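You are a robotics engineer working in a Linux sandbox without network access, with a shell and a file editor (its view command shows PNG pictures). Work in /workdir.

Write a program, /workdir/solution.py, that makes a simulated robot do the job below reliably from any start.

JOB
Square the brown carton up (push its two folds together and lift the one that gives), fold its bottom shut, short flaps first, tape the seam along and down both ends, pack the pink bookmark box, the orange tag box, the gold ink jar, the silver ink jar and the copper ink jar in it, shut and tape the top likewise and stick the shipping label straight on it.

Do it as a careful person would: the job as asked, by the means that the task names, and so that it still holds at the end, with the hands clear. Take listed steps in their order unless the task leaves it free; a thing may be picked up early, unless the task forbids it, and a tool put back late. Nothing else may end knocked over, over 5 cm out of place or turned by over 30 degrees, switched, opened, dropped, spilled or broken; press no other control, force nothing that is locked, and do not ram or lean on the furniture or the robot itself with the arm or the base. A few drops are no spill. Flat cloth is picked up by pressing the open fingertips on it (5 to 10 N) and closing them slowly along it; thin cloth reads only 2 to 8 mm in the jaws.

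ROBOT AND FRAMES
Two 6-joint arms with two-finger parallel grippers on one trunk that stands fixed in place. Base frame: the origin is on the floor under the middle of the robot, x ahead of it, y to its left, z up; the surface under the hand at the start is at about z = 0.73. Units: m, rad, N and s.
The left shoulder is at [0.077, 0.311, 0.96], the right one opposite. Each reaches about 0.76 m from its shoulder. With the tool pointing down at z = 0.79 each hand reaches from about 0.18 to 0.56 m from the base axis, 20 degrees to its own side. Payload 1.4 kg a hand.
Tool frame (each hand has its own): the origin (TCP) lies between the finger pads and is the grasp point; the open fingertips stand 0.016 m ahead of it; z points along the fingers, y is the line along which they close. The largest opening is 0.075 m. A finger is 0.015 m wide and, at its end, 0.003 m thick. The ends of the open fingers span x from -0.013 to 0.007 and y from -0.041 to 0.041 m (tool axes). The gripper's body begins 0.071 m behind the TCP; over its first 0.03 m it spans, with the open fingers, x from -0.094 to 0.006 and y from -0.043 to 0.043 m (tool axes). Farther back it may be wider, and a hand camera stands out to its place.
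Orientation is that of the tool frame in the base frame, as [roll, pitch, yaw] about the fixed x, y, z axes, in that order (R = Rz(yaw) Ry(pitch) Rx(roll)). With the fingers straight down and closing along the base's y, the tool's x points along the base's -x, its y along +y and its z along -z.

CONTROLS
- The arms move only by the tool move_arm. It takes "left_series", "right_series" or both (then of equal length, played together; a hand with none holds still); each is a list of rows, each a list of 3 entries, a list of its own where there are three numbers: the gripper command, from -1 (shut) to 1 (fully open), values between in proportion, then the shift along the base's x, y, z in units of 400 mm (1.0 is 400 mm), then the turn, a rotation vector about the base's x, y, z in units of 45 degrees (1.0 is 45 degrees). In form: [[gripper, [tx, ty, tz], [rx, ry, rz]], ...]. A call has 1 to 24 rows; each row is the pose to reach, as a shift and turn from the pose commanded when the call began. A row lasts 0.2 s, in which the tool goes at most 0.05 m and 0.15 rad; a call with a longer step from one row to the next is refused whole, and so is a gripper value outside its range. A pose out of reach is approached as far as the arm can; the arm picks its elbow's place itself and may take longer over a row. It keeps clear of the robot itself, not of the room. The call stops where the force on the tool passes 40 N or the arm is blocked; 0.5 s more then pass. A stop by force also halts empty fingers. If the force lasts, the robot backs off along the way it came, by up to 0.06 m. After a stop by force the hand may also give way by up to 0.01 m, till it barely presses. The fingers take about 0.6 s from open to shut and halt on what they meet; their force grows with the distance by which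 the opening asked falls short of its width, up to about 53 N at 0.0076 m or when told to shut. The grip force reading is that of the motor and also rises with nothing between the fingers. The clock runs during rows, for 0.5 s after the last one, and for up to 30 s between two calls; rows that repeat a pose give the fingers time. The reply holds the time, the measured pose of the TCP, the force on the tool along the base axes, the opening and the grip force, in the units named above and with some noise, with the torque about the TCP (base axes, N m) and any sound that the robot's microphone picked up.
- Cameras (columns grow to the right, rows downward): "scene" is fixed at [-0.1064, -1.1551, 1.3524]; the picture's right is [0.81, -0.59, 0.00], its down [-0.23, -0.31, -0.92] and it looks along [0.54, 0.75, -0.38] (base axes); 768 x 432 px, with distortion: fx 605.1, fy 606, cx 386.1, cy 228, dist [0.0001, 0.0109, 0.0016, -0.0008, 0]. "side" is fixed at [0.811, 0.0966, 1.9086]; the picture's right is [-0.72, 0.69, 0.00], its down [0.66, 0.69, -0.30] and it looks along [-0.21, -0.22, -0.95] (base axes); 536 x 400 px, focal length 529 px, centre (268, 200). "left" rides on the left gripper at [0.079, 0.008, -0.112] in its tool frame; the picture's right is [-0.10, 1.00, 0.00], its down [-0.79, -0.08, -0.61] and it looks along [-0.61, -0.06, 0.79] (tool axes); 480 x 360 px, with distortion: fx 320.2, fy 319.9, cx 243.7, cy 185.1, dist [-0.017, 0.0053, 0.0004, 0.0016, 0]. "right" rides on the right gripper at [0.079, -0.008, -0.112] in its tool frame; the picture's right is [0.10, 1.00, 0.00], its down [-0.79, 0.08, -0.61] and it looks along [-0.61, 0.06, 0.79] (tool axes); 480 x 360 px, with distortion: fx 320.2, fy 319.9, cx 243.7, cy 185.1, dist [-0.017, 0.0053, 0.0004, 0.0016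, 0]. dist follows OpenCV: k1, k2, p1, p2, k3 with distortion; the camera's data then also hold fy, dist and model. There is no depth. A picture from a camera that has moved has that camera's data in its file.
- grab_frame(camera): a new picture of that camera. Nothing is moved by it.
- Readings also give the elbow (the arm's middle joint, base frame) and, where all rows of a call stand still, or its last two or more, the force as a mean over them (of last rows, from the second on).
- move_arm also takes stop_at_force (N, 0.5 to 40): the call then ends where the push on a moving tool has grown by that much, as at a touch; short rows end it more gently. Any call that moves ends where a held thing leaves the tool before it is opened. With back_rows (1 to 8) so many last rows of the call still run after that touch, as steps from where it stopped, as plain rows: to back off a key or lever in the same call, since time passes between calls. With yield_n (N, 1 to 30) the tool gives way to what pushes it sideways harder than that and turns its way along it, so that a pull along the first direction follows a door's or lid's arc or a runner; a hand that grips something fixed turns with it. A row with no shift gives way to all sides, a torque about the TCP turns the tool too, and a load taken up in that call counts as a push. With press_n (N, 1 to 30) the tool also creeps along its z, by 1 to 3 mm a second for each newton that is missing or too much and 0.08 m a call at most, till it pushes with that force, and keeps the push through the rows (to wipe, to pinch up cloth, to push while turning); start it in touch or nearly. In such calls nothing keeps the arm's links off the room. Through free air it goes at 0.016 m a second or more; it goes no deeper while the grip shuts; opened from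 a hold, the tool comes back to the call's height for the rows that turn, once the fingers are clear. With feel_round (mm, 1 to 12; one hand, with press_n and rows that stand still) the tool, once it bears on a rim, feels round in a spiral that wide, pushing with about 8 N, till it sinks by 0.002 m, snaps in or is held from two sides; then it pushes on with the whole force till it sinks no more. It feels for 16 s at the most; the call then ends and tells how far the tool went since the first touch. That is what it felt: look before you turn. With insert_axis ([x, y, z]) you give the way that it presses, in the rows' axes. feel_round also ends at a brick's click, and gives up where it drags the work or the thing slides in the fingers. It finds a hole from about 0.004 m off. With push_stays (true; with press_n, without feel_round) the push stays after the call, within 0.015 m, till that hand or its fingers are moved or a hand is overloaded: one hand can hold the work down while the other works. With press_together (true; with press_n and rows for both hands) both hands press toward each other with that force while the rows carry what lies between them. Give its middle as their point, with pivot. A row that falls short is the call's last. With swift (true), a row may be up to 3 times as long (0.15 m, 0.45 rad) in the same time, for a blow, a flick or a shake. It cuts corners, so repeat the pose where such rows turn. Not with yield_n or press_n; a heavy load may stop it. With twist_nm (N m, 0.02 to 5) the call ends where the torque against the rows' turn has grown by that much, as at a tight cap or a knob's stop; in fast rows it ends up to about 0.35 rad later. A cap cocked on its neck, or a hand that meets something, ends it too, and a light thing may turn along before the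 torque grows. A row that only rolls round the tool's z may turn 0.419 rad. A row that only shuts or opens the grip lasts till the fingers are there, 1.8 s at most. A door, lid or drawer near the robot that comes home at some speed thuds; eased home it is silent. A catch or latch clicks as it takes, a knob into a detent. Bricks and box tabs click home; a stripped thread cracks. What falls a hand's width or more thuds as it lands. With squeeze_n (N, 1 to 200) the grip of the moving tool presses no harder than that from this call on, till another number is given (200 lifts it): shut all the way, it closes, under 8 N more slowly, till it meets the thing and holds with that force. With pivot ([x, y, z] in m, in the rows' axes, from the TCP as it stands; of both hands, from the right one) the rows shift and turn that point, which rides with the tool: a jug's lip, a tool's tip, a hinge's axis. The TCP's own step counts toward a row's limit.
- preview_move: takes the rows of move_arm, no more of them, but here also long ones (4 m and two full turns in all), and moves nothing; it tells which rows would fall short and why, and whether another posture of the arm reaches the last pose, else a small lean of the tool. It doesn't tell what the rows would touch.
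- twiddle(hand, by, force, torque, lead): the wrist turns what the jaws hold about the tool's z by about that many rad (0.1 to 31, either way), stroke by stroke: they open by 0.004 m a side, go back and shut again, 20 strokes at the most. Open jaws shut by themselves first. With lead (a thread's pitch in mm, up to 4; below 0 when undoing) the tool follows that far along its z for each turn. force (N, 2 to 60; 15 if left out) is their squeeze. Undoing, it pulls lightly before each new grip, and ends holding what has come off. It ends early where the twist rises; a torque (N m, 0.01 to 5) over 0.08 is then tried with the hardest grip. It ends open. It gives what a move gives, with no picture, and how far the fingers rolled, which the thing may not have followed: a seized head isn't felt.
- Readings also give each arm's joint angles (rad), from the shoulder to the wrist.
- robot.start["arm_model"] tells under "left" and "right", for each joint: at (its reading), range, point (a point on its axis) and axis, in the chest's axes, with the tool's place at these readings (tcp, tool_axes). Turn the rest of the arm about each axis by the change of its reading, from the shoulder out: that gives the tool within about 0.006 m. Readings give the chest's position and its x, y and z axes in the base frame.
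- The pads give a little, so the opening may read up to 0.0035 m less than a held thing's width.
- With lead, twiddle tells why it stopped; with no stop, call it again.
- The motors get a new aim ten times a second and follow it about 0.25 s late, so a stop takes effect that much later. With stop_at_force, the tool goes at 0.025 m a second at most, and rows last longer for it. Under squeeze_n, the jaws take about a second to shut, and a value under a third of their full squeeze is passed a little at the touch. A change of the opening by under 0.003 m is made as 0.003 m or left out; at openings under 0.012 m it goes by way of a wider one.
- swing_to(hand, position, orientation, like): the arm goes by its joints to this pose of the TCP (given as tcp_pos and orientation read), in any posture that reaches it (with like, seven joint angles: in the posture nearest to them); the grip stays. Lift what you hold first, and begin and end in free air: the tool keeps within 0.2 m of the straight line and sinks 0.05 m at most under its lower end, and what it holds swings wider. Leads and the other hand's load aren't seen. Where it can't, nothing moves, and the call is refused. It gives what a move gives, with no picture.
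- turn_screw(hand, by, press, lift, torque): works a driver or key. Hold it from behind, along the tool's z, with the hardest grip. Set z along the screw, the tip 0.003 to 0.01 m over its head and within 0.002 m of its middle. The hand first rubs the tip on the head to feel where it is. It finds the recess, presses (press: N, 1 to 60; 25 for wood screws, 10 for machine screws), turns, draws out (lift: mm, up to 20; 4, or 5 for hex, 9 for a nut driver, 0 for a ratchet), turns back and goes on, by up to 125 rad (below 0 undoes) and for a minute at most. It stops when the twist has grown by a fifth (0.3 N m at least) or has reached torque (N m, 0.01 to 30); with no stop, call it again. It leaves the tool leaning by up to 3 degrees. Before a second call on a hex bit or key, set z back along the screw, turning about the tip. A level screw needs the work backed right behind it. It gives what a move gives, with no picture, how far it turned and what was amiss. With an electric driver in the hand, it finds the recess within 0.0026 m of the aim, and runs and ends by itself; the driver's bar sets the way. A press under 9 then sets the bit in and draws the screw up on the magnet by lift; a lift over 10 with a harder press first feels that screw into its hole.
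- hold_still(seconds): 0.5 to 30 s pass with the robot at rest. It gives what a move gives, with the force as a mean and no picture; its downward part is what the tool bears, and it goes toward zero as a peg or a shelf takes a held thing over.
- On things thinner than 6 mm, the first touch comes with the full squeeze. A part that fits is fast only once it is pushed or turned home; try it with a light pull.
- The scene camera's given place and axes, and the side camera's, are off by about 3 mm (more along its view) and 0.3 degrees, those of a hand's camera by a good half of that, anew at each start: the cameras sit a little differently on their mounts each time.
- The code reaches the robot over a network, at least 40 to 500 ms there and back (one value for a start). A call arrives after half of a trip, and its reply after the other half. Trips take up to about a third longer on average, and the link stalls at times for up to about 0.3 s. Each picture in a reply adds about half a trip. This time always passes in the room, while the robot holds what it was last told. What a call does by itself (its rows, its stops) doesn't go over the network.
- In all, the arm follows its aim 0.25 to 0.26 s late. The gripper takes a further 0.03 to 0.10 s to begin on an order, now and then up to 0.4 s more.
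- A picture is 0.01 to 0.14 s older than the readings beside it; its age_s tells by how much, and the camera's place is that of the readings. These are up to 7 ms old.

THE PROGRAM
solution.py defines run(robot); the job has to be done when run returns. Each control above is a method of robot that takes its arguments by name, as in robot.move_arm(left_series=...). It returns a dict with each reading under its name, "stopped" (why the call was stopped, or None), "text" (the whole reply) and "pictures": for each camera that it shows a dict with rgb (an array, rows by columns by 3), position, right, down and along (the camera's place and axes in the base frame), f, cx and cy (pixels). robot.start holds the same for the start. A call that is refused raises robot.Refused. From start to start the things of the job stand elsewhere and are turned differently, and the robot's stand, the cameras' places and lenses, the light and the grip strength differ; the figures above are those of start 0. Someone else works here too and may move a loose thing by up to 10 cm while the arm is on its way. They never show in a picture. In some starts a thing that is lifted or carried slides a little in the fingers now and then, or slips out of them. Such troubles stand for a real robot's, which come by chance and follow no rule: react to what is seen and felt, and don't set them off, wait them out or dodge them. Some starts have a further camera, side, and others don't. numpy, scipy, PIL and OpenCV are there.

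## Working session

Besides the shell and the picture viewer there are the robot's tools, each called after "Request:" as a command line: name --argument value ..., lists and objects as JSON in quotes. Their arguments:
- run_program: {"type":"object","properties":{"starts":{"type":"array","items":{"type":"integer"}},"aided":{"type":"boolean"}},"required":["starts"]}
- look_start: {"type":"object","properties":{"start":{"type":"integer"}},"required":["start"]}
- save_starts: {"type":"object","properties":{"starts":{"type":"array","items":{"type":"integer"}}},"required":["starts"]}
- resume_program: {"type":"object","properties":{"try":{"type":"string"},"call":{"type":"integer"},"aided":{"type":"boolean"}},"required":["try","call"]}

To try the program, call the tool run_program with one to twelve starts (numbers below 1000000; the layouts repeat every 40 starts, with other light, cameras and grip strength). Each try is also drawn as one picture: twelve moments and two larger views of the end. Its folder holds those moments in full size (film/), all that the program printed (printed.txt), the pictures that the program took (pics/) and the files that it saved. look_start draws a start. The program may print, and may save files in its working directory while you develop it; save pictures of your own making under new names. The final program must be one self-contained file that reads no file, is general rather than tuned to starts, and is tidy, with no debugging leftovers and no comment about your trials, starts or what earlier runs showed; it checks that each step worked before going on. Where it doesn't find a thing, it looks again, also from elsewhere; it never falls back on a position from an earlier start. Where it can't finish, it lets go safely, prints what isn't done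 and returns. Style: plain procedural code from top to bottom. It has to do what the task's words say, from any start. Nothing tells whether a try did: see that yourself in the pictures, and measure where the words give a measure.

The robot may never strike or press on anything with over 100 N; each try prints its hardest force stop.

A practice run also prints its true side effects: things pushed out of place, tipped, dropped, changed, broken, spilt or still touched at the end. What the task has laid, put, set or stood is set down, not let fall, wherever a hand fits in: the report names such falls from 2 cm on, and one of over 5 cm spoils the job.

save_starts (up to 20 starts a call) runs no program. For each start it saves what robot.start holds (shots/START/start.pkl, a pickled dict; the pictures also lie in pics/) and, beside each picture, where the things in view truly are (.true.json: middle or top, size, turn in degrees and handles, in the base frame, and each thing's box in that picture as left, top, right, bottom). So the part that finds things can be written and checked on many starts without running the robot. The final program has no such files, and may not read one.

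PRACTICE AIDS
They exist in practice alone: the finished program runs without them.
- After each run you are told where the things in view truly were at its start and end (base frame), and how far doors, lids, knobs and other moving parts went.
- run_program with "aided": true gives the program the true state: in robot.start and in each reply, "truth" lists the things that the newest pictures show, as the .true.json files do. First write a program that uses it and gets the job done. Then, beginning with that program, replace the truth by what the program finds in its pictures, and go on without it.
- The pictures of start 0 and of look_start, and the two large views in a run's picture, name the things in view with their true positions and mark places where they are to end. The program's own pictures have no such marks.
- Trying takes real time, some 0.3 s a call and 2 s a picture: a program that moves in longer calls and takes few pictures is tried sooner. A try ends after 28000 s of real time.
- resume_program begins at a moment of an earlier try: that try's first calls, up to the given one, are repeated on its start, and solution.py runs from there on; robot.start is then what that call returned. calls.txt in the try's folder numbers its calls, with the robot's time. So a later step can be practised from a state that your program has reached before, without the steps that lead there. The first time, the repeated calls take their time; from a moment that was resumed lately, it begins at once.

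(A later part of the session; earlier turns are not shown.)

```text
truly, at the start (base frame, m): brown carton middle [0.51, -0.155, 0.732], turned -90.0 degrees; pink bookmark box middle [0.435, 0.105, 0.746], turned -90.0 degrees; brown carton inside top [0.465, -0.155, 0.808], turned -90.0 degrees; orange tag box middle [0.52, 0.105, 0.75], turned -90.0 degrees; gold ink jar middle [0.598, 0.169, 0.754], turned -90.0 degrees; silver ink jar middle [0.598, 0.105, 0.754], turned -90.0 degrees; copper ink jar middle [0.598, 0.041, 0.754], turned -90.0 degrees; shipping label middle [0.727, 0.04, 0.805], turned -90.0 degrees; brown carton left bottom flap middle [0.425, -0.12, 0.738], turned to 0.0 degrees (shut 90.0, open 0.0); brown carton front bottom flap middle [0.421, -0.155, 0.732], turned to 0.0 degrees (shut 90.0, open 0.0); brown carton back bottom flap middle [0.421, -0.305, 0.741], turned to 0.0 degrees (shut 90.0, open 0.0); brown carton left wall middle [0.51, -0.12, 0.738], turned to 2.0 degrees (shut 90.0, open 0.0); brown carton right bottom flap middle [0.425, -0.34, 0.734], turned to -0.0 degrees (shut 90.0, open 0.0); brown carton back wall middle [0.51, -0.305, 0.741], turned to 178.0 degrees (shut 90.0, open 0.0); order tray middle [0.515, 0.105, 0.735], turned -90.0 degrees; brown carton right wall middle [0.51, -0.34, 0.734], turned to 2.0 degrees (shut 90.0, open 0.0)
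truly, at the end (base frame, m): brown carton middle [0.501, -0.186, 0.732], turned -6.0 degrees; pink bookmark box middle [0.53, -0.04, 0.744], turned -178.0 degrees; brown carton inside top [0.497, -0.231, 0.809], turned -6.0 degrees; orange tag box middle [0.52, 0.105, 0.75], turned -90.0 degrees; gold ink jar middle [0.598, 0.169, 0.754], turned -90.0 degrees; silver ink jar middle [0.598, 0.105, 0.754], turned -90.0 degrees; copper ink jar middle [0.598, 0.041, 0.754], turned -90.0 degrees; shipping label middle [0.727, 0.04, 0.805], turned -90.0 degrees; brown carton back bottom flap middle [0.496, -0.237, 0.847], turned to 89.9 degrees (shut 90.0, open 0.0); brown carton left bottom flap middle [0.423, -0.225, 0.809], turned to 89.7 degrees (shut 90.0, open 0.0); red tape gun middle [0.426, -0.58, 0.759], turned 44.0 degrees; brown carton back wall middle [0.502, -0.187, 0.886], turned to 90.2 degrees (shut 90.0, open 0.0); brown carton left wall middle [0.39, -0.174, 0.809], turned to 89.8 degrees (shut 90.0, open 0.0); brown carton front bottom flap middle [0.496, -0.237, 0.77], turned to 90.0 degrees (shut 90.0, open 0.0); brown carton right bottom flap middle [0.57, -0.241, 0.809], turned to 89.7 degrees (shut 90.0, open 0.0); brown carton back top flap middle [0.511, -0.098, 0.886], turned to -0.8 degrees (shut 90.0, open 0.0)
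truly, parts that move: brown carton left bottom flap turns from 90 (shut) to 0 (open) degrees: 0 at the start, 0 to 100.9 on the way, 89.7 at the end; brown carton front bottom flap turns from 90 (shut) to 0 (open) degrees: 0 at the start, 0 to 90.3 on the way, 90 at the end; brown carton back bottom flap turns from 90 (shut) to 0 (open) degrees: 0 at the start, -2.4 to 90.3 on the way, 89.9 at the end; brown carton left wall turns from 90 (shut) to 0 (open) degrees: 2 at the start, 2 to 135 on the way, 89.8 at the end; brown carton right bottom flap turns from 90 (shut) to 0 (open) degrees: -0 at the start, -4.8 to 172 on the way, 89.7 at the end; brown carton back wall turns from 90 (shut) to 0 (open) degrees: 178 at the start, 45 to 178 on the way, 90.2 at the end; brown carton right wall turns from 90 (shut) to 0 (open) degrees: 2 at the start, 2 to 135 on the way, 89.8 at the end; brown carton left top flap turns from 90 (shut) to 0 (open) degrees: 0 at the start, -3.9 to 0.3 on the way, -0.5 at the end
While packing the pink bookmark box: the pink bookmark box does not go into the carton.
While packing the pink bookmark box: the pink bookmark box is out of reach.
While packing the pink bookmark box: the pink bookmark box is out of reach.
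While packing the pink bookmark box: the pink bookmark box is out of reach.
While packing the pink bookmark box: the pink bookmark box is out of reach.
While packing the pink bookmark box: the pink bookmark box is out of reach.
Not done: packing the pink bookmark box; packing the orange tag box; packing the gold ink jar; packing the silver ink jar; packing the copper ink jar; shutting and taping the top; taking the label; laying the label on; pressing the label on; putting the tape gun back.

start 517: the program ran to its end; ended at 1741 s after 888 calls; force stops 0; side effects: none; picture: runs/135_start517/film.png
truly, at the start (base frame, m): brown carton middle [0.46, -0.155, 0.732], turned -90.0 degrees; pink bookmark box middle [0.385, 0.105, 0.746], turned -90.0 degrees; brown carton inside top [0.415, -0.155, 0.808], turned -90.0 degrees; orange tag box middle [0.47, 0.105, 0.75], turned -90.0 degrees; gold ink jar middle [0.548, 0.169, 0.754], turned -90.0 degrees; silver ink jar middle [0.548, 0.105, 0.754], turned -90.0 degrees; copper ink jar middle [0.548, 0.041, 0.754], turned -90.0 degrees; shipping label middle [0.677, 0.04, 0.805], turned -90.0 degrees; brown carton left bottom flap middle [0.375, -0.12, 0.738], turned to 0.0 degrees (shut 90.0, open 0.0); brown carton front bottom flap middle [0.371, -0.155, 0.732], turned to 0.0 degrees (shut 90.0, open 0.0); brown carton left wall middle [0.46, -0.12, 0.738], turned to 2.0 degrees (shut 90.0, open 0.0); brown carton back bottom flap middle [0.371, -0.305, 0.741], turned to 0.0 degrees (shut 90.0, open 0.0); brown carton back wall middle [0.46, -0.305, 0.741], turned to 178.0 degrees (shut 90.0, open 0.0); brown carton right bottom flap middle [0.375, -0.34, 0.734], turned to -0.0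 degrees (shut 90.0, open 0.0); brown carton left top flap middle [0.545, -0.12, 0.738], turned to 0.0 degrees (shut 90.0, open 0.0); brown carton right wall middle [0.46, -0.34, 0.734], turned to 2.0 degrees (shut 90.0, open 0.0)
truly, at the end (base frame, m): brown carton middle [0.503, -0.148, 0.782], turned -47.0 degrees; pink bookmark box middle [0.481, -0.185, 0.749], turned 134.0 degrees; orange tag box middle [0.447, -0.246, 0.753], turned -48.0 degrees; gold ink jar middle [0.519, -0.235, 0.781], turned 113.0 degrees; silver ink jar middle [0.48, -0.198, 0.781], turned 119.0 degrees; copper ink jar middle [0.469, -0.264, 0.789], turned -174.0 degrees; shipping label middle [0.462, -0.18, 0.835], turned -137.0 degrees; brown carton back top flap middle [0.417, -0.225, 0.833], turned to 90.0 degrees (shut 90.0, open 0.0); brown carton right top flap middle [0.496, -0.254, 0.829], turned to 89.9 degrees (shut 90.0, open 0.0); brown carton back wall middle [0.388, -0.251, 0.782], turned to 89.5 degrees (shut 90.0, open 0.0); brown carton right wall middle [0.521, -0.282, 0.782], turned to 90.5 degrees (shut 90.0, open 0.0); red tape gun middle [0.528, -0.552, 0.759], turned 10.0 degrees; brown carton front top flap middle [0.475, -0.174, 0.833], turned to 90.2 degrees (shut 90.0, open 0.0); brown carton left top flap middle [0.395, -0.146, 0.828], turned to 91.7 degrees (shut 90.0, open 0.0); brown carton back bottom flap middle [0.417, -0.225, 0.732], turned to 90.0 degrees (shut 90.0, open 0.0); brown carton right bottom flap middle [0.496, -0.254, 0.735], turned to 89.7 degrees (shut 90.0, open 0.0)
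truly, parts that move: brown carton left bottom flap turns from 90 (shut) to 0 (open) degrees: 0 at the start, -1.7 to 99.2 on the way, 89.7 at the end; brown carton front bottom flap turns from 90 (shut) to 0 (open) degrees: 0 at the start, 0 to 90.3 on the way, 90 at the end; brown carton left wall turns from 90 (shut) to 0 (open) degrees: 2 at the start, 2 to 135 on the way, 90.5 at the end; brown carton back bottom flap turns from 90 (shut) to 0 (open) degrees: 0 at the start, -4 to 90.3 on the way, 90 at the end; brown carton back wall turns from 90 (shut) to 0 (open) degrees: 178 at the start, 45 to 178 on the way, 89.5 at the end; brown carton right bottom flap turns from 90 (shut) to 0 (open) degrees: -0 at the start, -4.3 to 172 on the way, 89.7 at the end; brown carton left top flap turns from 90 (shut) to 0 (open) degrees: 0 at the start, -3.6 to 172 on the way, 91.7 at the end; brown carton right wall turns from 90 (shut) to 0 (open) degrees: 2 at the start, 2 to 135 on the way, 90.5 at the end
While packing the pink bookmark box: the pink bookmark box slipped from the fingers.
The carton is packed, taped and labelled.

start 518: the program ran to its end; ended at 1932 s after 924 calls; force stops 0; side effects: none; picture: runs/135_start518/film.png
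truly, at the start (base frame, m): brown carton middle [0.51, -0.155, 0.732], turned -90.0 degrees; pink bookmark box middle [0.435, 0.105, 0.746], turned -90.0 degrees; brown carton inside top [0.465, -0.155, 0.808], turned -90.0 degrees; orange tag box middle [0.52, 0.105, 0.75], turned -90.0 degrees; gold ink jar middle [0.598, 0.169, 0.754], turned -90.0 degrees; silver ink jar middle [0.598, 0.105, 0.754], turned -90.0 degrees; copper ink jar middle [0.598, 0.041, 0.754], turned -90.0 degrees; shipping label middle [0.727, 0.04, 0.805], turned -90.0 degrees; brown carton left bottom flap middle [0.425, -0.12, 0.738], turned to 0.0 degrees (shut 90.0, open 0.0); brown carton front bottom flap middle [0.421, -0.155, 0.732], turned to 0.0 degrees (shut 90.0, open 0.0); order tray middle [0.515, 0.105, 0.735], turned -90.0 degrees; brown carton left wall middle [0.51, -0.12, 0.738], turned to 2.0 degrees (shut 90.0, open 0.0); brown carton back bottom flap middle [0.421, -0.305, 0.741], turned to 0.0 degrees (shut 90.0, open 0.0); brown carton right bottom flap middle [0.425, -0.34, 0.734], turned to -0.0 degrees (shut 90.0, open 0.0); brown carton back wall middle [0.51, -0.305, 0.741], turned to 178.0 degrees (shut 90.0, open 0.0); brown carton left top flap middle [0.595, -0.12, 0.738], turned to 0.0 degrees (shut 90.0, open 0.0)
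truly, at the end (base frame, m): brown carton middle [0.506, -0.154, 0.782], turned -48.0 degrees; pink bookmark box middle [0.486, -0.196, 0.749], turned 131.0 degrees; brown carton inside top [0.449, -0.206, 0.738], turned -48.0 degrees; orange tag box middle [0.453, -0.251, 0.753], turned 132.0 degrees; gold ink jar middle [0.517, -0.237, 0.781], turned -172.0 degrees; copper ink jar middle [0.467, -0.263, 0.789], turned 171.0 degrees; shipping label middle [0.469, -0.188, 0.835], turned -137.0 degrees; brown carton back top flap middle [0.421, -0.232, 0.833], turned to 90.0 degrees (shut 90.0, open 0.0); brown carton back wall middle [0.392, -0.258, 0.782], turned to 90.6 degrees (shut 90.0, open 0.0); brown carton right top flap middle [0.498, -0.261, 0.829], turned to 89.9 degrees (shut 90.0, open 0.0); brown carton right wall middle [0.524, -0.289, 0.782], turned to 89.4 degrees (shut 90.0, open 0.0); brown carton front top flap middle [0.477, -0.18, 0.833], turned to 90.2 degrees (shut 90.0, open 0.0); brown carton left top flap middle [0.4, -0.151, 0.828], turned to 91.7 degrees (shut 90.0, open 0.0); brown carton back bottom flap middle [0.421, -0.232, 0.732], turned to 90.0 degrees (shut 90.0, open 0.0); brown carton right bottom flap middle [0.498, -0.261, 0.735], turned to 89.7 degrees (shut 90.0, open 0.0); red tape gun middle [0.575, -0.553, 0.759], turned 10.0 degrees
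truly, parts that move: brown carton left bottom flap turns from 90 (shut) to 0 (open) degrees: 0 at the start, -1.3 to 100 on the way, 89.7 at the end; brown carton front bottom flap turns from 90 (shut) to 0 (open) degrees: 0 at the start, 0 to 90.3 on the way, 90 at the end; brown carton left wall turns from 90 (shut) to 0 (open) degrees: 2 at the start, 2 to 135 on the way, 89.4 at the end; brown carton back bottom flap turns from 90 (shut) to 0 (open) degrees: 0 at the start, -2 to 90.3 on the way, 90 at the end; brown carton right bottom flap turns from 90 (shut) to 0 (open) degrees: -0 at the start, -3.8 to 172 on the way, 89.7 at the end; brown carton back wall turns from 90 (shut) to 0 (open) degrees: 178 at the start, 45 to 178 on the way, 90.6 at the end; brown carton left top flap turns from 90 (shut) to 0 (open) degrees: 0 at the start, -3.3 to 172 on the way, 91.7 at the end; brown carton front top flap turns from 90 (shut) to 0 (open) degrees: 0 at the start, 0 to 90.3 on the way, 90.2 at the end
The carton is packed, taped and labelled.

start 519: the program ran to its end; ended at 1714 s after 905 calls; force stops 0; side effects: none; picture: runs/135_start519/film.png
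truly, at the start (base frame, m): brown carton middle [0.46, -0.155, 0.732], turned -90.0 degrees; pink bookmark box middle [0.385, 0.105, 0.746], turned -90.0 degrees; brown carton inside top [0.415, -0.155, 0.808], turned -90.0 degrees; orange tag box middle [0.47, 0.105, 0.75], turned -90.0 degrees; gold ink jar middle [0.548, 0.169, 0.754], turned -90.0 degrees; silver ink jar middle [0.548, 0.105, 0.754], turned -90.0 degrees; copper ink jar middle [0.548, 0.041, 0.754], turned -90.0 degrees; shipping label middle [0.677, 0.04, 0.805], turned -90.0 degrees; brown carton front bottom flap middle [0.371, -0.155, 0.732], turned to 0.0 degrees (shut 90.0, open 0.0); brown carton left bottom flap middle [0.375, -0.12, 0.738], turned to 0.0 degrees (shut 90.0, open 0.0); brown carton back bottom flap middle [0.371, -0.305, 0.741], turned to 0.0 degrees (shut 90.0, open 0.0); brown carton left wall middle [0.46, -0.12, 0.738], turned to 2.0 degrees (shut 90.0, open 0.0); brown carton back wall middle [0.46, -0.305, 0.741], turned to 178.0 degrees (shut 90.0, open 0.0); brown carton right bottom flap middle [0.375, -0.34, 0.734], turned to -0.0 degrees (shut 90.0, open 0.0); brown carton right wall middle [0.46, -0.34, 0.734], turned to 2.0 degrees (shut 90.0, open 0.0); brown carton left top flap middle [0.545, -0.12, 0.738], turned to 0.0 degrees (shut 90.0, open 0.0)
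truly, at the end (base frame, m): pink bookmark box middle [0.487, -0.183, 0.749], turned 130.0 degrees; brown carton inside top [0.453, -0.195, 0.738], turned -50.0 degrees; orange tag box middle [0.454, -0.24, 0.753], turned -51.0 degrees; silver ink jar middle [0.49, -0.192, 0.781], turned 101.0 degrees; copper ink jar middle [0.473, -0.259, 0.789], turned -161.0 degrees; shipping label middle [0.473, -0.176, 0.835], turned -141.0 degrees; brown carton back top flap middle [0.425, -0.222, 0.833], turned to 89.9 degrees (shut 90.0, open 0.0); brown carton right top flap middle [0.501, -0.253, 0.829], turned to 89.9 degrees (shut 90.0, open 0.0); brown carton back wall middle [0.396, -0.247, 0.782], turned to 91.3 degrees (shut 90.0, open 0.0); brown carton right wall middle [0.526, -0.282, 0.782], turned to 88.7 degrees (shut 90.0, open 0.0); red tape gun middle [0.522, -0.557, 0.759], turned 9.0 degrees; brown carton front top flap middle [0.483, -0.17, 0.833], turned to 90.2 degrees (shut 90.0, open 0.0); brown carton left top flap middle [0.407, -0.139, 0.828], turned to 91.6 degrees (shut 90.0, open 0.0); brown carton back bottom flap middle [0.425, -0.222, 0.732], turned to 90.0 degrees (shut 90.0, open 0.0); brown carton left wall middle [0.382, -0.111, 0.782], turned to 88.7 degrees (shut 90.0, open 0.0); order tray middle [0.465, 0.105, 0.735], turned -90.0 degrees
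truly, parts that move: brown carton front bottom flap turns from 90 (shut) to 0 (open) degrees: 0 at the start, 0 to 90.3 on the way, 90 at the end; brown carton left bottom flap turns from 90 (shut) to 0 (open) degrees: 0 at the start, -2.1 to 99.8 on the way, 89.7 at the end; brown carton back bottom flap turns from 90 (shut) to 0 (open) degrees: 0 at the start, -3 to 90.3 on the way, 90 at the end; brown carton left wall turns from 90 (shut) to 0 (open) degrees: 2 at the start, 2 to 135 on the way, 88.7 at the end; brown carton back wall turns from 90 (shut) to 0 (open) degrees: 178 at the start, 45 to 178 on the way, 91.3 at the end; brown carton right bottom flap turns from 90 (shut) to 0 (open) degrees: -0 at the start, -3.2 to 172 on the way, 89.8 at the end; brown carton right wall turns from 90 (shut) to 0 (open) degrees: 2 at the start, 2 to 135 on the way, 88.7 at the end; brown carton left top flap turns from 90 (shut) to 0 (open) degrees: 0 at the start, -0.8 to 172 on the way, 91.6 at the end
The carton is packed, taped and labelled.
```

```bash
cd /workdir; ls runs/135_start516 runs/135_start516/film | head -50; cat runs/135_start516/printed.txt; ls runs/135_start516/pics | wc -l; cat src/main.py
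```

```text
runs/135_start516:
calls.txt
film
film.png
pics
printed.txt
solution.py

runs/135_start516/film:
00_0s.png
01_81s.png
02_154s.png
03_268s.png
04_442s.png
05_538s.png
06_672s.png
07_761s.png
08_933s.png
09_1059s.png
10_1099s.png
11_1168s.png
While packing the pink bookmark box: the pink bookmark box does not go into the carton.
While packing the pink bookmark box: the pink bookmark box is out of reach.
While packing the pink bookmark box: the pink bookmark box is out of reach.
While packing the pink bookmark box: the pink bookmark box is out of reach.
While packing the pink bookmark box: the pink bookmark box is out of reach.
While packing the pink bookmark box: the pink bookmark box is out of reach.
Not done: packing the pink bookmark box; packing the orange tag box; packing the gold ink jar; packing the silver ink jar; packing the copper ink jar; shutting and taping the top; taking the label; laying the label on; pressing the label on; putting the tape gun back.
232


# ---------------------------------------------------------------- the job

def let_go():
    """Puts back what the hands hold, frees them from the carton and parks them."""
    for hand in HANDS[::-1]:
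        S['point'][hand] = TIP
        name, at = S['taken'].get(hand, (None, None))
        if name is None or width(hand) < 0.01:
            S['slipped'].add(name)
            let_off(hand)
            name = None
            grip(hand, min(width(hand) + 0.015, 0.075) if width(hand) > 0.001 else 0, squeeze_n=200)
        try:
            if 'carton' in S and np.linalg.norm((tip(hand) - S['carton']['middle'])[:2]) < 0.2:
                if not name:
                    withdraw(hand, 0.015 * EZ - 0.05 * goal(hand)[1][:, 2])
                withdraw(hand, max(corners(plates(S['carton']))[:, 2].max() + 0.03 - tip(hand)[2], 0.01) * EZ)
            else:
                withdraw(hand, 0.03 * EZ)
        except Trouble:
            push(**{hand: 0 * EZ})
        if name:
            travel(hand, shifted(at, 0.04 * EZ))
            go(hand, at, step=0.008)
            grip(hand, min(width(hand) + 0.02, 0.075))
            let_off(hand)
            note(name, S['at'][name])
            withdraw(hand, 0.05 * EZ)
    for hand in HANDS:
        park(hand)


def put_gun_back():
    shift_gun(S['home'])
    for hand in HANDS:
        park(hand)


STEPS = ([('finding the things', survey, ()), ('squaring the carton up', square_up, ()), ('standing it on its top', stand, (0,)),
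          ('shutting and taping the bottom', seal, (0,)), ('turning the carton over', stand, (1,))]
         + [('packing the ' + TITLES[name], pack, (name,)) for name in SIZES]
         + [('shutting and taping the top', seal, (1,)), ('taking the label', take_label, ()), ('laying the label on', lay_label, ()),
            ('pressing the label on', press_label, ()), ('putting the tape gun back', put_gun_back, ())])


def attempt(what, step, arguments):
    """Tries a step several times, letting go after each failure. Tells whether it was done."""
    for S['attempt'] in range(TRIES):
        try:
            log('STEP', what, S.get('n'), S['last'].get('t'))
            step(*arguments)
            mark(what)
            return True
        except (Trouble, S['robot'].Refused) as trouble:
            print('While %s: %s.' % (what, trouble))
            log('TROUBLE', S.get('n'), trouble)
        for _ in range(3):
            try:
                let_go()
                break
            except (Trouble, S['robot'].Refused) as trouble:
                print('While letting go: %s.' % trouble)
        if S['taken']:
            break
    return False


def work(steps):
    for i, step in enumerate(steps):
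        if not attempt(*step):
            print('Not done: %s.' % '; '.join(what for what, _, _ in steps[i:]))
            return
    print('The carton is packed, taped and labelled.')
```

View /workdir/runs/135_start516/film.png

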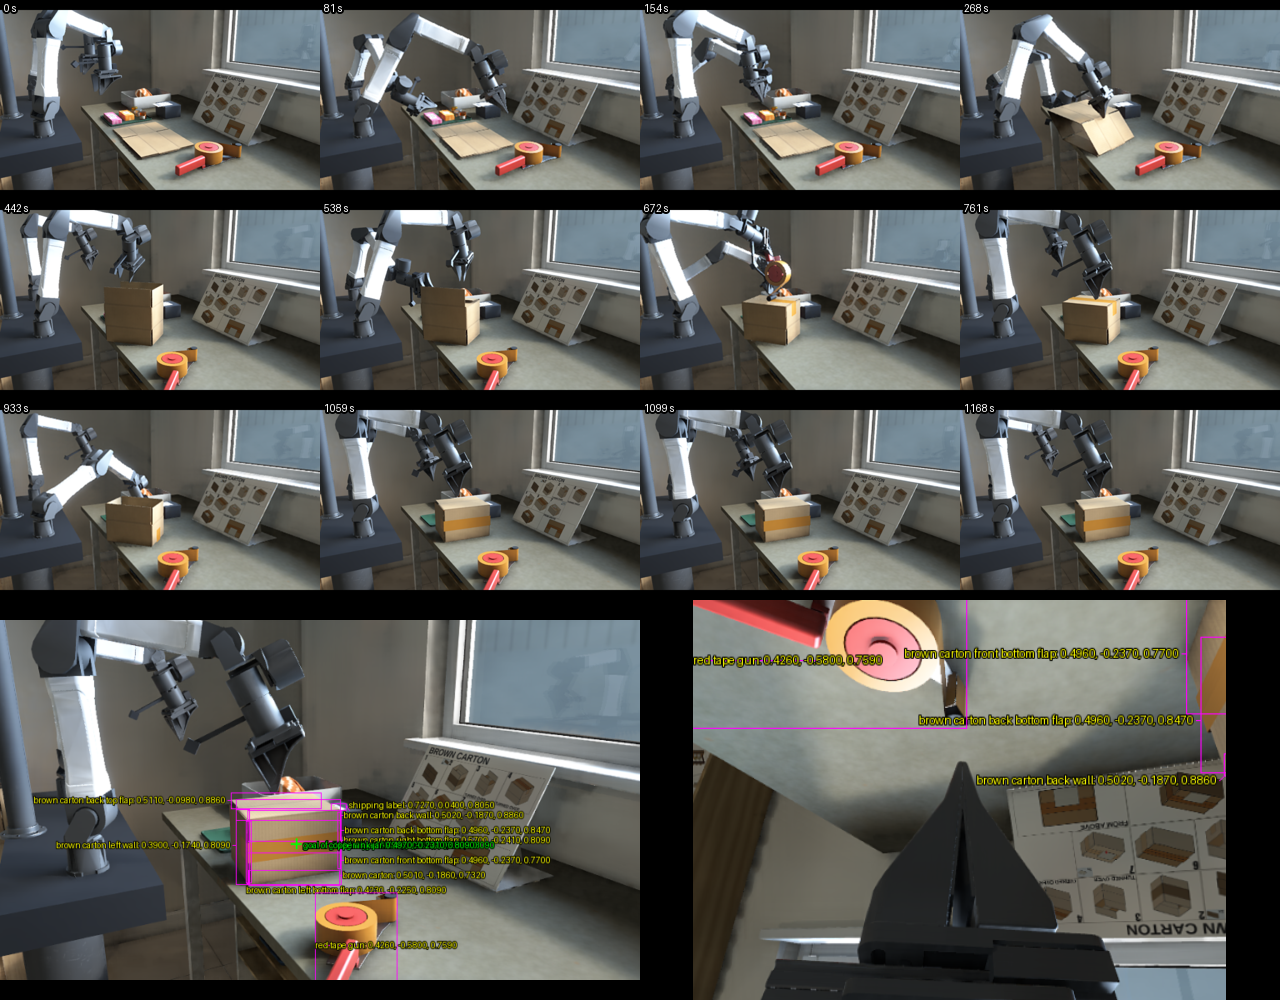

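```bash
cd /workdir; cat src/turn.py; cat src/things.py
```

```text
# ---------------------------------------------------------------- turning the carton over

def lay_down():
    """Clasps the standing carton between the two hands' fingertips and lifts it, so that it swings onto its far wall."""
    c, (place, yaw) = S['carton'], bench()
    place, yaw, along = place - 0.03 * EY, yaw - 6, seam(c, 0)[1]
    spot = c['axes'].T @ (0.042 * cross(along, EZ) - 0.022 * EZ)
    turn = wrap(yaw - bearing(along), 180)
    start, end = c['middle'] + c['axes'] @ spot, place + rot(EZ, turn) @ rot(along, -90) @ c['axes'] @ spot
    states = []
    for tipped, share, lift in ((0, 0, 0), (25, 0, 0), (50, 0, 0.006), (105, 0.5, 0.03), (105, 1, 0.03), (90, 1, 0)):
        s = on_table(moved(c, rot(EZ, turn * share) @ rot(along, -tipped)))
        states.append((moved(s, by=(start + (end - start) * share - s['middle'] - s['axes'] @ spot) * vec(1, 1, 0) + lift * EZ), rot(EZ, turn * share) @ along))
    ways, sides = {}, {'left': 1, 'right': -1}
    for hand, side in sides.items():
        S['grip'][hand] = -1
        stages = [touches(s['middle'] + s['axes'] @ spot - side * (LONG / 2 + CARD) * line, side * line, boxes=obstacles('carton'), soft=plates(s), force=6 * line)
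                  for s, line in states]
        for i in (0, -1):
            stages[i]['off'] = -0.03 * side * states[i][1]
        ways[hand] = plan(hand, stages)[0]
        must(ways[hand], 'the %s hand cannot clasp the carton' % hand)

    def at(i, gap=0.0, force=0):
        return {h: [shifted(ways[h][i], -gap * side * states[i][1]) + (force * side * states[i][1],)] for h, side in sides.items()}

    for hand, way in at(0, 0.025).items():
        travel(hand, way[0][:2])
    settle(*HANDS, tries=1)
    must(see_carton() < 0.012, 'the carton was moved')
    S['maybe'] = [states[i][0] for i in (0, 3, 5)]
    move(**at(0, 0.002), step=0.01, rest=0)
    for i in range(len(states)):
        move(**at(i, 0, 9), step=0.01, turn=0.08, rest=8 if i == 2 else 1)
    move(**at(-1))
    move(**at(-1, 0.03), step=0.015)
    note_carton(states[-1][0])
    must(max(map(lag, HANDS)) < 0.025, 'a hand is caught on the carton')


def swinging(c, axis, angle, place, yaw):
    """States of a carton that is lifted, tipped about a level axis, turned by yaw and set down at a place."""
    def state(share, lift):
        s = on_table(moved(c, rot(EZ, yaw * share ** 1.5) @ rot(axis, angle * min(1, 1.15 * share))))
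        return moved(s, by=(place - c['middle']) * vec(1, 1, 0) * share + lift * EZ)

    count = int(max(abs(angle), abs(yaw)) / 20) + 2
    return [c] + [state(i / count, 0 if S['packed'] else 0.018) for i in range(count + 1)] + [state(1, 0)]


def flap_holds(hand, states, flaps):
    """The easiest way to take the carton through its states by one of these flaps: cost and tool poses, the first and last off the flap.
    The flap's hinge gives enough for the hand to lean a little as the carton comes upright."""
    best, c, boxes = (np.inf, None), states[0], obstacles('carton')
    for k in flaps:
        at, reach, normal = flap_frame(c, k)
        spots = [at + reach * (FLAP - 0.018) + hinge(c, k)[1] * side for side in (-0.025, 0, 0.025)]
        p, R = [np.concatenate(part) for part in zip(*[pinches(spot, normal, 0)['poses'] for spot in spots])]
        off = p + 0.05 * reach - 0.02 * R[..., 2]
        cost = sum(pose_costs(hand, at, R, boxes + plates(c), None, 0.035) for at in (p, off)) + 100 * (R[..., 2] @ reach > -0.3)
        p, off, R, cost = p[cost < 20], off[cost < 20], R[cost < 20], cost[cost < 20]
        for lean in (0, 6, 12) if len(cost) else ():
            way = [(s['middle'] + (at - c['middle']) @ c['axes'] @ s['axes'].T,
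                    rot(cross(s['middle'] - shoulder(hand), EZ), lean * (abs(s['axes'][2, 2]) - abs(c['axes'][2, 2]))) @ s['axes'] @ c['axes'].T @ R)
                   for s, at in [(c, off)] + [(s, p) for s in states] + [(states[-1], off)]]
            total = cost + (lean / 4) ** 2 + np.max([pose_costs(hand, p, R, boxes) for p, R in way], 0)
            i = total.argmin()
            best = min(best, (total[i], [(p[i], R[i]) for p, R in way]), key=lambda b: b[0])
    return best


def take_round(choices, flaps):
    """Takes the carton by a flap through the easiest of several (extra cost, list of states). Tells whether any was within reach."""
    (cost, way), extra, states = min(((flap_holds('right', states, flaps), extra, states) for extra, states in choices), key=lambda b: b[0][0] + b[1])
    log('round', 'cost %.1f' % cost, [i for i, s in enumerate(choices) if s[1] is states])
    if cost > 60:
        return False
    open_to('right', 0.035)
    travel('right', way[0])
    settle('right', tries=1)
    go('right', way[1], step=0.008)
    must(grip('right', 0, rows=4, squeeze_n=50 if S['packed'] else 15) > 0.001, 'the fingers missed the flap')
    S['maybe'] = states[::3]
    must(go('right', *way[2:-2], step=0.02, turn=0.1) and width('right') > 0.001, 'the carton slipped from the fingers')
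    go('right', shifted(way[-2], -0.003 * EZ), step=0.006)
    grip('right', 0.035, squeeze_n=200)
    go('right', way[-1], step=0.02)
    note_carton(states[-1])
    return True


def stand(end, leeway=1.0):
    """Brings the carton to stand at its working place with this end up."""
    (place, yaw), flaps, shifts = bench(), range(4 * end, 4 * end + 4), 0
    for k in range(7):
        view_carton()
        c = S['carton']
        out, turn = hinge(c, 4 * end)[3], wrap(yaw - bearing(c['axes'][:, 0]), 180)
        if out[2] < -0.5:
            lay_down()
        elif out[2] < 0.5 and c['opened'] < 76:
            square_up()
        elif out[2] < 0.5:
            choices = [(0, swinging(c, cross(out, EZ), 90, place, spin)) for spin in range(-153, -80, 10)]
            choices.append((12 + 8 * k, swinging(c, EX, 0, place - 0.03 * EY, wrap(yaw - 97 - bearing(out)))))
            must(take_round(choices, flaps), 'no flap of the carton is within reach')
        elif max(abs(turn) / 5, np.linalg.norm((c['middle'] - place)[:2]) / 0.015) < leeway + 0.15 * max(k - 2, 0):
            return
        else:
            shifts += 1
            if shifts % 3 == 0 or not take_round([(0, swinging(c, EX, 0, place, turn))], [j for j in flaps if c['flaps'][j] < 25]):
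                slide(vec(*place[:2], bearing(c['axes'][:, 0]) + turn), [(0, (LONG / 2 + CARD) * EX, 0), (3, (WIDE / 2 + CARD) * EY, 0)], c['middle'][2] + 0.015, 6.5)
    raise Trouble('the carton does not come to stand where it should')


# ---------------------------------------------------------------- how the things look

TITLES = {'flat': 'flat carton', 'tray': 'tray', 'gun': 'tape gun', 'label': 'shipping label', 'pink': 'pink bookmark box', 'orange': 'orange tag box',
          'gold': 'gold ink jar', 'silver': 'silver ink jar', 'copper': 'copper ink jar'}
# For each thing the step and the turns with which it is sought, and the share of its outline that must be found.
SEARCH = {'flat': (0.012, np.arange(0, 180, 8), 0.55), 'tray': (0.012, np.arange(0, 180, 8), 0.3), 'gun': (0.01, np.arange(0, 360, 8), 0.4),
          'label': (0.01, np.arange(-60, 61, 10), 0.45), 'pink': (0.008, np.arange(0, 180, 8), 0.45), 'orange': (0.008, np.arange(0, 180, 10), 0.45),
          'standing': (0.01, np.arange(0, 360, 8), 0.47)}


def part(at, middle, half, colour, form=CUBE):
    return box(at[0] + at[1] @ middle, at[1], half), colour, form


def placed(x, z):
    return vec(x[0], x[1], z), rot(EZ, x[2])


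def flat_carton(x):
    u = heading(x[2])
    return carton(vec(x[0], x[1], TABLE + 0.0061), np.stack([u, EZ, cross(u, EZ)], 1), 2, np.zeros(8))


def carton_parts(c):
    return [(plate, 'tan', CUBE) for plate in plates(c)]


def flat_parts(x, colour='card'):
    """The upper face of the flat carton."""
    every, thin = plates(flat_carton(x)), 0.0015
    return [(box(every[k][0] + thin * EZ - trim * every[k][1][:, 1], every[k][1], every[k][2] - vec(0, trim, thin)), colour, CUBE)
            for k, trim in ((1, 0), (2, 0), (5, 0.0004), (6, 0.0009), (9, 0.0004), (10, 0.0009))]


def thing_parts(name, x):
    """The parts by which a loose thing is known, at a place and turn x."""
    at = placed(x, TABLE)
    if name == 'flat':
        return flat_parts(x)
    if name == 'gun':
        return [part(at, vec(-0.0023, 0.006, 0.03), (0.0536, 0.0536, 0.024), 'tape', DRUM), part(at, vec(-0.0023, 0.006, 0.054), (0.0355, 0.0355, 0.001), 'red', DRUM),
                part(at, vec(-0.1257, -0.0225, 0.0295), (0.0635, 0.01, 0.015), 'red')]
    if name == 'standing':
        at = standing_gun(x)
        return [part(at, vec(0, 0, 0.001), (0.05, 0.05, 0.024), 'tape', DRUM), part(at, vec(0, 0, 0.025), (0.0355, 0.0355, 0.001), 'red', DRUM),
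                part(at, vec(-0.1257, -0.0225, 0), (0.0635, 0.01, 0.015), 'red')]
    if name == 'label':
        return [part(at, vec(0, 0, 0.0745), (0.051, 0.0387, 0.0002), 'white'), part(at, vec(0.036, 0, 0.037), (0.0535, 0.0586, 0.0366), 'grey')]
    if name == 'tray':
        return [part(at, vec(0, 0, 0.005), (0.125, 0.1, 0.005), 'green')]
    if name == 'lying':
        return [(box(at[0] + 0.022 * EZ, at[1] @ rot(EY, 90), (0.019, 0.019, 0.0195)), 'any', DRUM)]
    return [part(at, vec(0, 0, 0.003 + SIZES[name][2] / 2), SIZES[name] / 2, name)]


def known(*but):
    """The boxes of the things that may hide others."""
    return [b for name, boxes in S['things'].items() if name not in but + ('tray', 'beyond') for b in boxes]


def slops(views):
    return [(0.0015, 0.005) if view['name'] in HANDS else (0.002, 0.003) for view in views]


def doubt(information, yaw, lever):
    """How far a fitted thing may be off, from what is known of its place and, at this index, its turn."""
    spread = np.sqrt(np.diag(np.linalg.inv(information)))
    return max(spread[0], spread[1], lever * np.radians(spread[yaw]))


def worth(view, points):
    """How well a view shows these points: its pixels to a metre there, less where it is aslant or they are hidden."""
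    sight = points.mean(0) - view['pose'][0]
    return in_sight(view, points, []).mean() * view['K'][0, 0] * sight[2] ** 2 / np.linalg.norm(sight) ** 3


def close_up(view, points):
    return view['name'] in HANDS and worth(view, points) > 250 and view['pose'][1][2, 2] < -0.15


def upright_jar(name):
    return name in JARS and name not in S['lying']


def fit_lying(view, at, others):
    """The place and turn of a jar that would lie on its side about at a point, and how sure that is."""
    fits = [refine(lambda x: thing_parts('lying', x), vec(*at[:2], yaw), vec(0.01, 0.01, 12), [view], others, [(0.0005, 0.001)], (0.008, 0.004, 0.002), 0.003)
            for yaw in range(0, 180, 30)]
    x, found = max(fits, key=lambda fit: fit[1])[:2]
    return x, found / 0.66


def find_jar(name, views, middle, extent):
    """The likeliest lid within an extent of a middle, and how sure that is. A jar that has slipped and shows no lid may lie on its side.
    In a glare all metals look alike, so the metal counts for less where no other jar is in question or more views are of no help."""
    others, best, traces = known(name), (vec(*middle[:2], 0), 0), [(0.5, middle)] * (name in S['lying'])
    lenient = all(jar in S['things'] for jar in JARS if jar != name) or extent[0] < 0.05 or len(views) > 9
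    for view in views:
        for at, share, metal in lids(view):
            if np.all(np.abs(at[:2] - middle[:2]) < extent) and gaps(at - 0.03 * EZ, others) > 0.012 and in_sight(view, at[None], others)[0]:
                sureness = share / 0.66 * (1 if metal == name else 0.82 if lenient else 0.6)
                best = max(best, (vec(*ranged(view, at)[:2], 0), sureness if close_up(view, at[None]) else sureness / 1.6), key=lambda fit: fit[1])
                traces.append((share, at))
    log('  jar', name, best[0], 'sure %.2f' % best[1], error(name, best[0]))
    if best[1] >= 1:
        S['lying'].discard(name)
    elif name in S['slipped']:
        near = [at for _, at in sorted(traces, key=lambda trace: -trace[0]) if close_up(views[-1], vec(*at[:2], TABLE + 0.02)[None])]
        lying = max([(best[0], 0)] + [fit_lying(views[-1], at, others) for at in near[:4]], key=lambda fit: fit[1])
        log('  lying', lying[0], 'sure %.2f' % lying[1], error(name, lying[0]))
        if lying[1] >= 1:
            S['lying'].add(name)
            return lying
    return best


def fit_thing(name, x, views):
    """Fits a thing near x in the two views that show that place best.
    Gives its place and turn, and how sure that is: from 1 on it can be grasped by it."""
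    if name in JARS:
        return find_jar(name, views, x, (0.02, 0.02))
    points = corners([p[0] for p in thing_parts(name, x)])
    points = (points + points.mean(0)) / 2
    views = sorted(views, key=lambda view: worth(view, points))[::-1][:2]
    views = [view for view in views if worth(view, points) >= 0.5 * worth(views[0], points)]
    step, _, need = SEARCH[name]
    x, found, _, information = refine(lambda x: thing_parts(name, x), x, vec(0.02, 0.02, 10), views, known(name), slops(views), (1.2 * step, 0.006, 0.004, 0.003))
    off = doubt(information, 2, 0.18 if name == 'gun' else 0.1)
    log('  fit', name, x, 'found %.2f doubt %.1f' % (found, 1000 * off), [(v['name'], int(worth(v, points))) for v in views], error(name, x))
    return x, found / need if off < 0.004 and close_up(views[0], points) else min(found / need, 0.99) * min(1, 0.004 / off)


def locate(name, views, middle, extent):
    if name in JARS:
        return find_jar(name, views, middle, extent)
    step, yaws, _ = SEARCH[name]
    peaks = search(lambda x: thing_parts(name, x)[:None if name in ('gun', 'standing') else 1], views, [] if name == 'tray' else known(name), middle, extent, step, yaws, 3)
    fits = [fit_thing(name, x, views) for x in peaks]
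    return max(zip(fits, (1.25, 1.05, 1)), key=lambda f: f[0][1] * f[1])[0]


def note(name, x, rise=0.0):
    """Keeps a thing's place and turn, and the room that it takes."""
    S['at'][name] = x
    if name == 'gun':
        S['things'][name] = gun_boxes(*lying_gun(x))
    elif name == 'label':
        S['things'][name] = [part(placed(x, TABLE), middle, half, None)[0] for middle, half in
                             ((vec(0.033, 0, 0.0375), (0.059, 0.06, 0.0375)), (vec(-0.04, 0, 0.0745), (0.015, 0.042, 0.004)))]
    elif name == 'tray':
        S['things'][name] = [thing_parts(name, x)[0][0]]
    else:
        foot = TABLE + rise + (0.004 if gaps(vec(x[0], x[1], TABLE), S['things']['tray']) <= 0 else 0)
        S['things'][name] = [box(*placed(x, foot + SIZES[name][2] / 2), SIZES[name] / 2)]


def look_down(target, lean=0.0, hand=None):
    """A view from above a place, by the camera of the nearer hand."""
    hand = hand or ('left' if target[1] > -0.08 else 'right')
    if np.linalg.norm((tip(OTHER[hand]) - target)[:2]) < 0.25:
        park(OTHER[hand])
    S['grip'][hand] = -1
    aim_camera(hand, vec(target[0], target[1], TABLE + 0.02), lean * EY - EZ, 0.34)
    return picture(hand)


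def seek(name, views):
    """Finds a loose thing on the table, first near where it last was. Till the views show it well, more are taken:
    from above its likeliest place, and all over the table. A gun that has slipped may stand on edge."""
    S['things'].pop(name, None)
    last = S['at'].get(name)
    spots = sorted([vec(x, y, 0) for x in (0.38, 0.58) for y in (-0.55, -0.2, 0.15)], key=lambda p: 0 if last is None else np.linalg.norm((p - last)[:2]))
    for k in range(0 if last is None else -3, 11):
        x, sureness = locate(name, views, last, (0.13, 0.13)) if k < 0 else locate(name, views, vec(0.5, -0.18), (0.32, 0.62))
        if name == 'gun' and name in S['slipped'] and sureness < 1.4:
            x, standing = max((x, sureness), locate('standing', views, vec(0.5, -0.58), (0.22, 0.27)), key=lambda fit: fit[1])
            if standing > max(sureness, 1):
                tip_gun_over(x)
                raise Trouble('the tape gun stood on edge')
        if sureness >= 1:
            return note(name, x)
        x = last if k == -3 else x
        target = spots[k // 2] if k > 0 and k % 2 else corners([p[0] for p in thing_parts(name, x)]).mean(0)
        views.append(look_down(target, 0.25 * (0, 1, -1)[(k if k < 0 else k // 2) % 3]))
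    raise Trouble('the %s is not to be found' % TITLES[name])


def recheck(name, hand):
    """Looks at a thing again from the hand that hovers over it. Gives the rigid motion by which it is off, or None if that is more than a little."""
    old, views, at, opening = S['at'][name], [picture(hand)], goal(hand), S['grip'][hand]
    x, sureness = fit_thing(name, old, views)
    if sureness < 1.2:
        x, sureness = max((x, sureness), locate(name, views, old, (0.12, 0.12)), key=lambda f: f[1])
    if sureness >= 1:
        note(name, x)
    else:
        S['things'].pop(name, None)
        must(not S['push'][OTHER[hand]].any(), 'the %s was moved' % TITLES[name])
        seek(name, views + [picture(camera) for camera in S['fixed']])
        park(OTHER[hand])
    x = S['at'][name]
    turn = rot(EZ, 0 if upright_jar(name) else wrap(x[2] - old[2], 90 if name in JARS else 180 if name in SIZES else 360))
    if np.linalg.norm((x - old)[:2]) > 0.015 or turn[0, 0] < 0.99:
        return None
    if sureness < 1:
        S['grip'][hand] = opening
        travel(hand, at)
        settle(hand)
    return vec(x[0], x[1], 0) - turn @ vec(old[0], old[1], 0), turn


def level(c):
    """The carton resting on the table, with the axis that is most nearly upright quite so."""
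    up = c['axes'][:, np.abs(c['axes'][2]).argmax()]
    return on_table(moved(c, from_rotvec(cross(up, EZ) * np.sign(up[2]))))


def altered(c, x):
    """The carton shifted, turned, sheared and with its flaps bent by the numbers x."""
    return dict(moved(c, from_rotvec(np.radians(x[3:6])), by=x[:3]), opened=c['opened'] + x[6], flaps=c['flaps'] + x[7:])


def flap_angle(c, k, views):
    """The angle at which the views show the edges of flap k best."""
    angles, others = np.arange(-20 if c['flaps'][k] < 25 else 28, 125, 4), known('carton')
    scores = -np.minimum(((angles - c['flaps'][k]) / 30) ** 2, 3)
    for i, angle in enumerate(angles):
        for view in views:
            line = contour(view, carton_parts(bent(c, [k], angle)), others, 0.007)
            if len(line['points']) > 3:
                miss, sure, pixel = edges(view, line, 0.003)
                scores[i] += (np.minimum(sure, 0.5) * np.exp(-0.5 * (miss / (pixel + 0.001)) ** 2) - 0.2).sum()
    return angles[scores.argmax()]


def fit_carton(c, views, wide=False):
    """The carton as the views show it near where it is thought to be, and the share of its outline that they show there."""
    feet = [k for k in range(8) if hinge(c, k)[3][2] < -0.5 and c['flaps'][k] < 25]
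    c = level(bent(c, feet, 0))
    if wide:
        x = search(lambda x: carton_parts(moved(c, rot(EZ, x[2]))), views, [], c['middle'], (0.13, 0.13), 0.012, np.arange(-42, 43, 7))[0]
        c = moved(c, rot(EZ, x[2]), by=vec(*(x[:2] - c['middle'][:2]), 0))
    spread = np.r_[0.015, 0.015, 0.001, 0.3, 0.3, 5, 0.3 if c['flaps'].max() > 80 else 4, np.where(c['flaps'] > 80, 0.01, np.where(np.isin(range(8), feet), 1, 3))]
    slop = [(0.0015, 0.005) if view['name'] in HANDS else (0.0008, 0.0008) for view in views]
    x, found, _, information = refine(lambda x: carton_parts(altered(c, x)), np.zeros(15), spread, views, known('carton'), slop, (0.018, 0.012, 0.007, 0.004, 0.003), blur=1)
    return level(altered(c, x)), found * min(1, 0.005 / doubt(information, 5, 0.09))


def carton_in_sight(hand):
    """The share of the carton's corners that a free hand's camera has before it."""
    place, axes = within(pose(hand), camera_mount(hand))
    x, y, z = ((corners(plates(S['carton'])) - place) @ axes).T
    return 0 if S['push'][hand].any() or len(S['held'][hand]) else np.mean((z > 0.06) & (np.abs(x) < 0.7 * z) & (y > -0.52 * z) & (y < 0.3 * z))


def guesses(c, effort):
    """What may have become of the carton, if it is not as it was thought to be."""
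    sheared = [reopened(c, angle) for angle in range(15, 125, 18)] if c['axes'][2, 1] > 0.9 and c['flaps'].max() < 25 else []
    return [c] + S['maybe'] + sheared + [moved(c, rot(EZ, turn)) for turn in (-85, 85) if effort]


def see_carton(loose=(), free=None, more=()):
    """Looks where the carton is, and at what angles its loose flaps stand. Gives how far it is from where it was thought to be.
    Where the views leave a doubt it looks again with every camera, and then from elsewhere with a free hand."""
    before, hand = S['carton'], max(HANDS, key=carton_in_sight)
    names = ['scene'] + [hand] * int(carton_in_sight(hand) > 0.25)
    views = [picture(name) for name in names] + list(more)
    for effort in range(4 if free else 2):
        c, found = fit_flat(views) if before['opened'] < 5 else fit_carton(before, views)
        if found < 0.72:
            fits = [(c, found + 0.03)] + [fit_carton(guess, views, True) for guess in guesses(before, effort) if guess['opened'] >= 5]
            if before['opened'] >= 5 and before['axes'][2, 1] > 0.9 and before['flaps'].max() < 25:
                fits.append(fit_flat(views))
            c, found = max(fits, key=lambda fit: fit[1] + 0.1 * (fit[0]['opened'] < 5))
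        for k in loose:
            c = bent(c, [k], flap_angle(c, k, views))
        if len(loose):
            c, found = fit_carton(c, views)
        c = judge(c, found, effort, views)
        if found > 0.62 - 0.04 * effort:
            note_carton(c)
            S['maybe'] = []
            if effort > 1:
                park(free)
            return np.linalg.norm(folds(c) - folds(before), axis=1).max()
        if effort == 0:
            views += [picture(name) for name in S['fixed'] if name not in names]
        elif free and effort < 3:
            S['grip'][free] = -1
            aim_camera(free, c['middle'], unit(c['middle'] - shoulder(free)) * (2 - effort) - EZ, 0.42)
            views.append(picture(free))
    raise Trouble('the carton is not as it should be')


def face_carton(hand, rise):
    S['grip'][hand] = -1
    aim_camera(hand, S['carton']['middle'] + rise * EZ, heading(-75) - 0.75 * EZ if hand == 'left' else heading(50) - 2 * EZ, 0.44 if hand == 'left' else 0.36)


def view_carton(loose=(), hand='left'):
    """Looks at the carton with the scene camera and that of a hand; at loose flaps, from above as well."""
    above = []
    if len(loose):
        face_carton('right', 0.06)
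        above = [picture('right')]
        park('right')
    face_carton(hand, 0.05 * len(above))
    see_carton(loose, 'right', above)
    park(hand)
```

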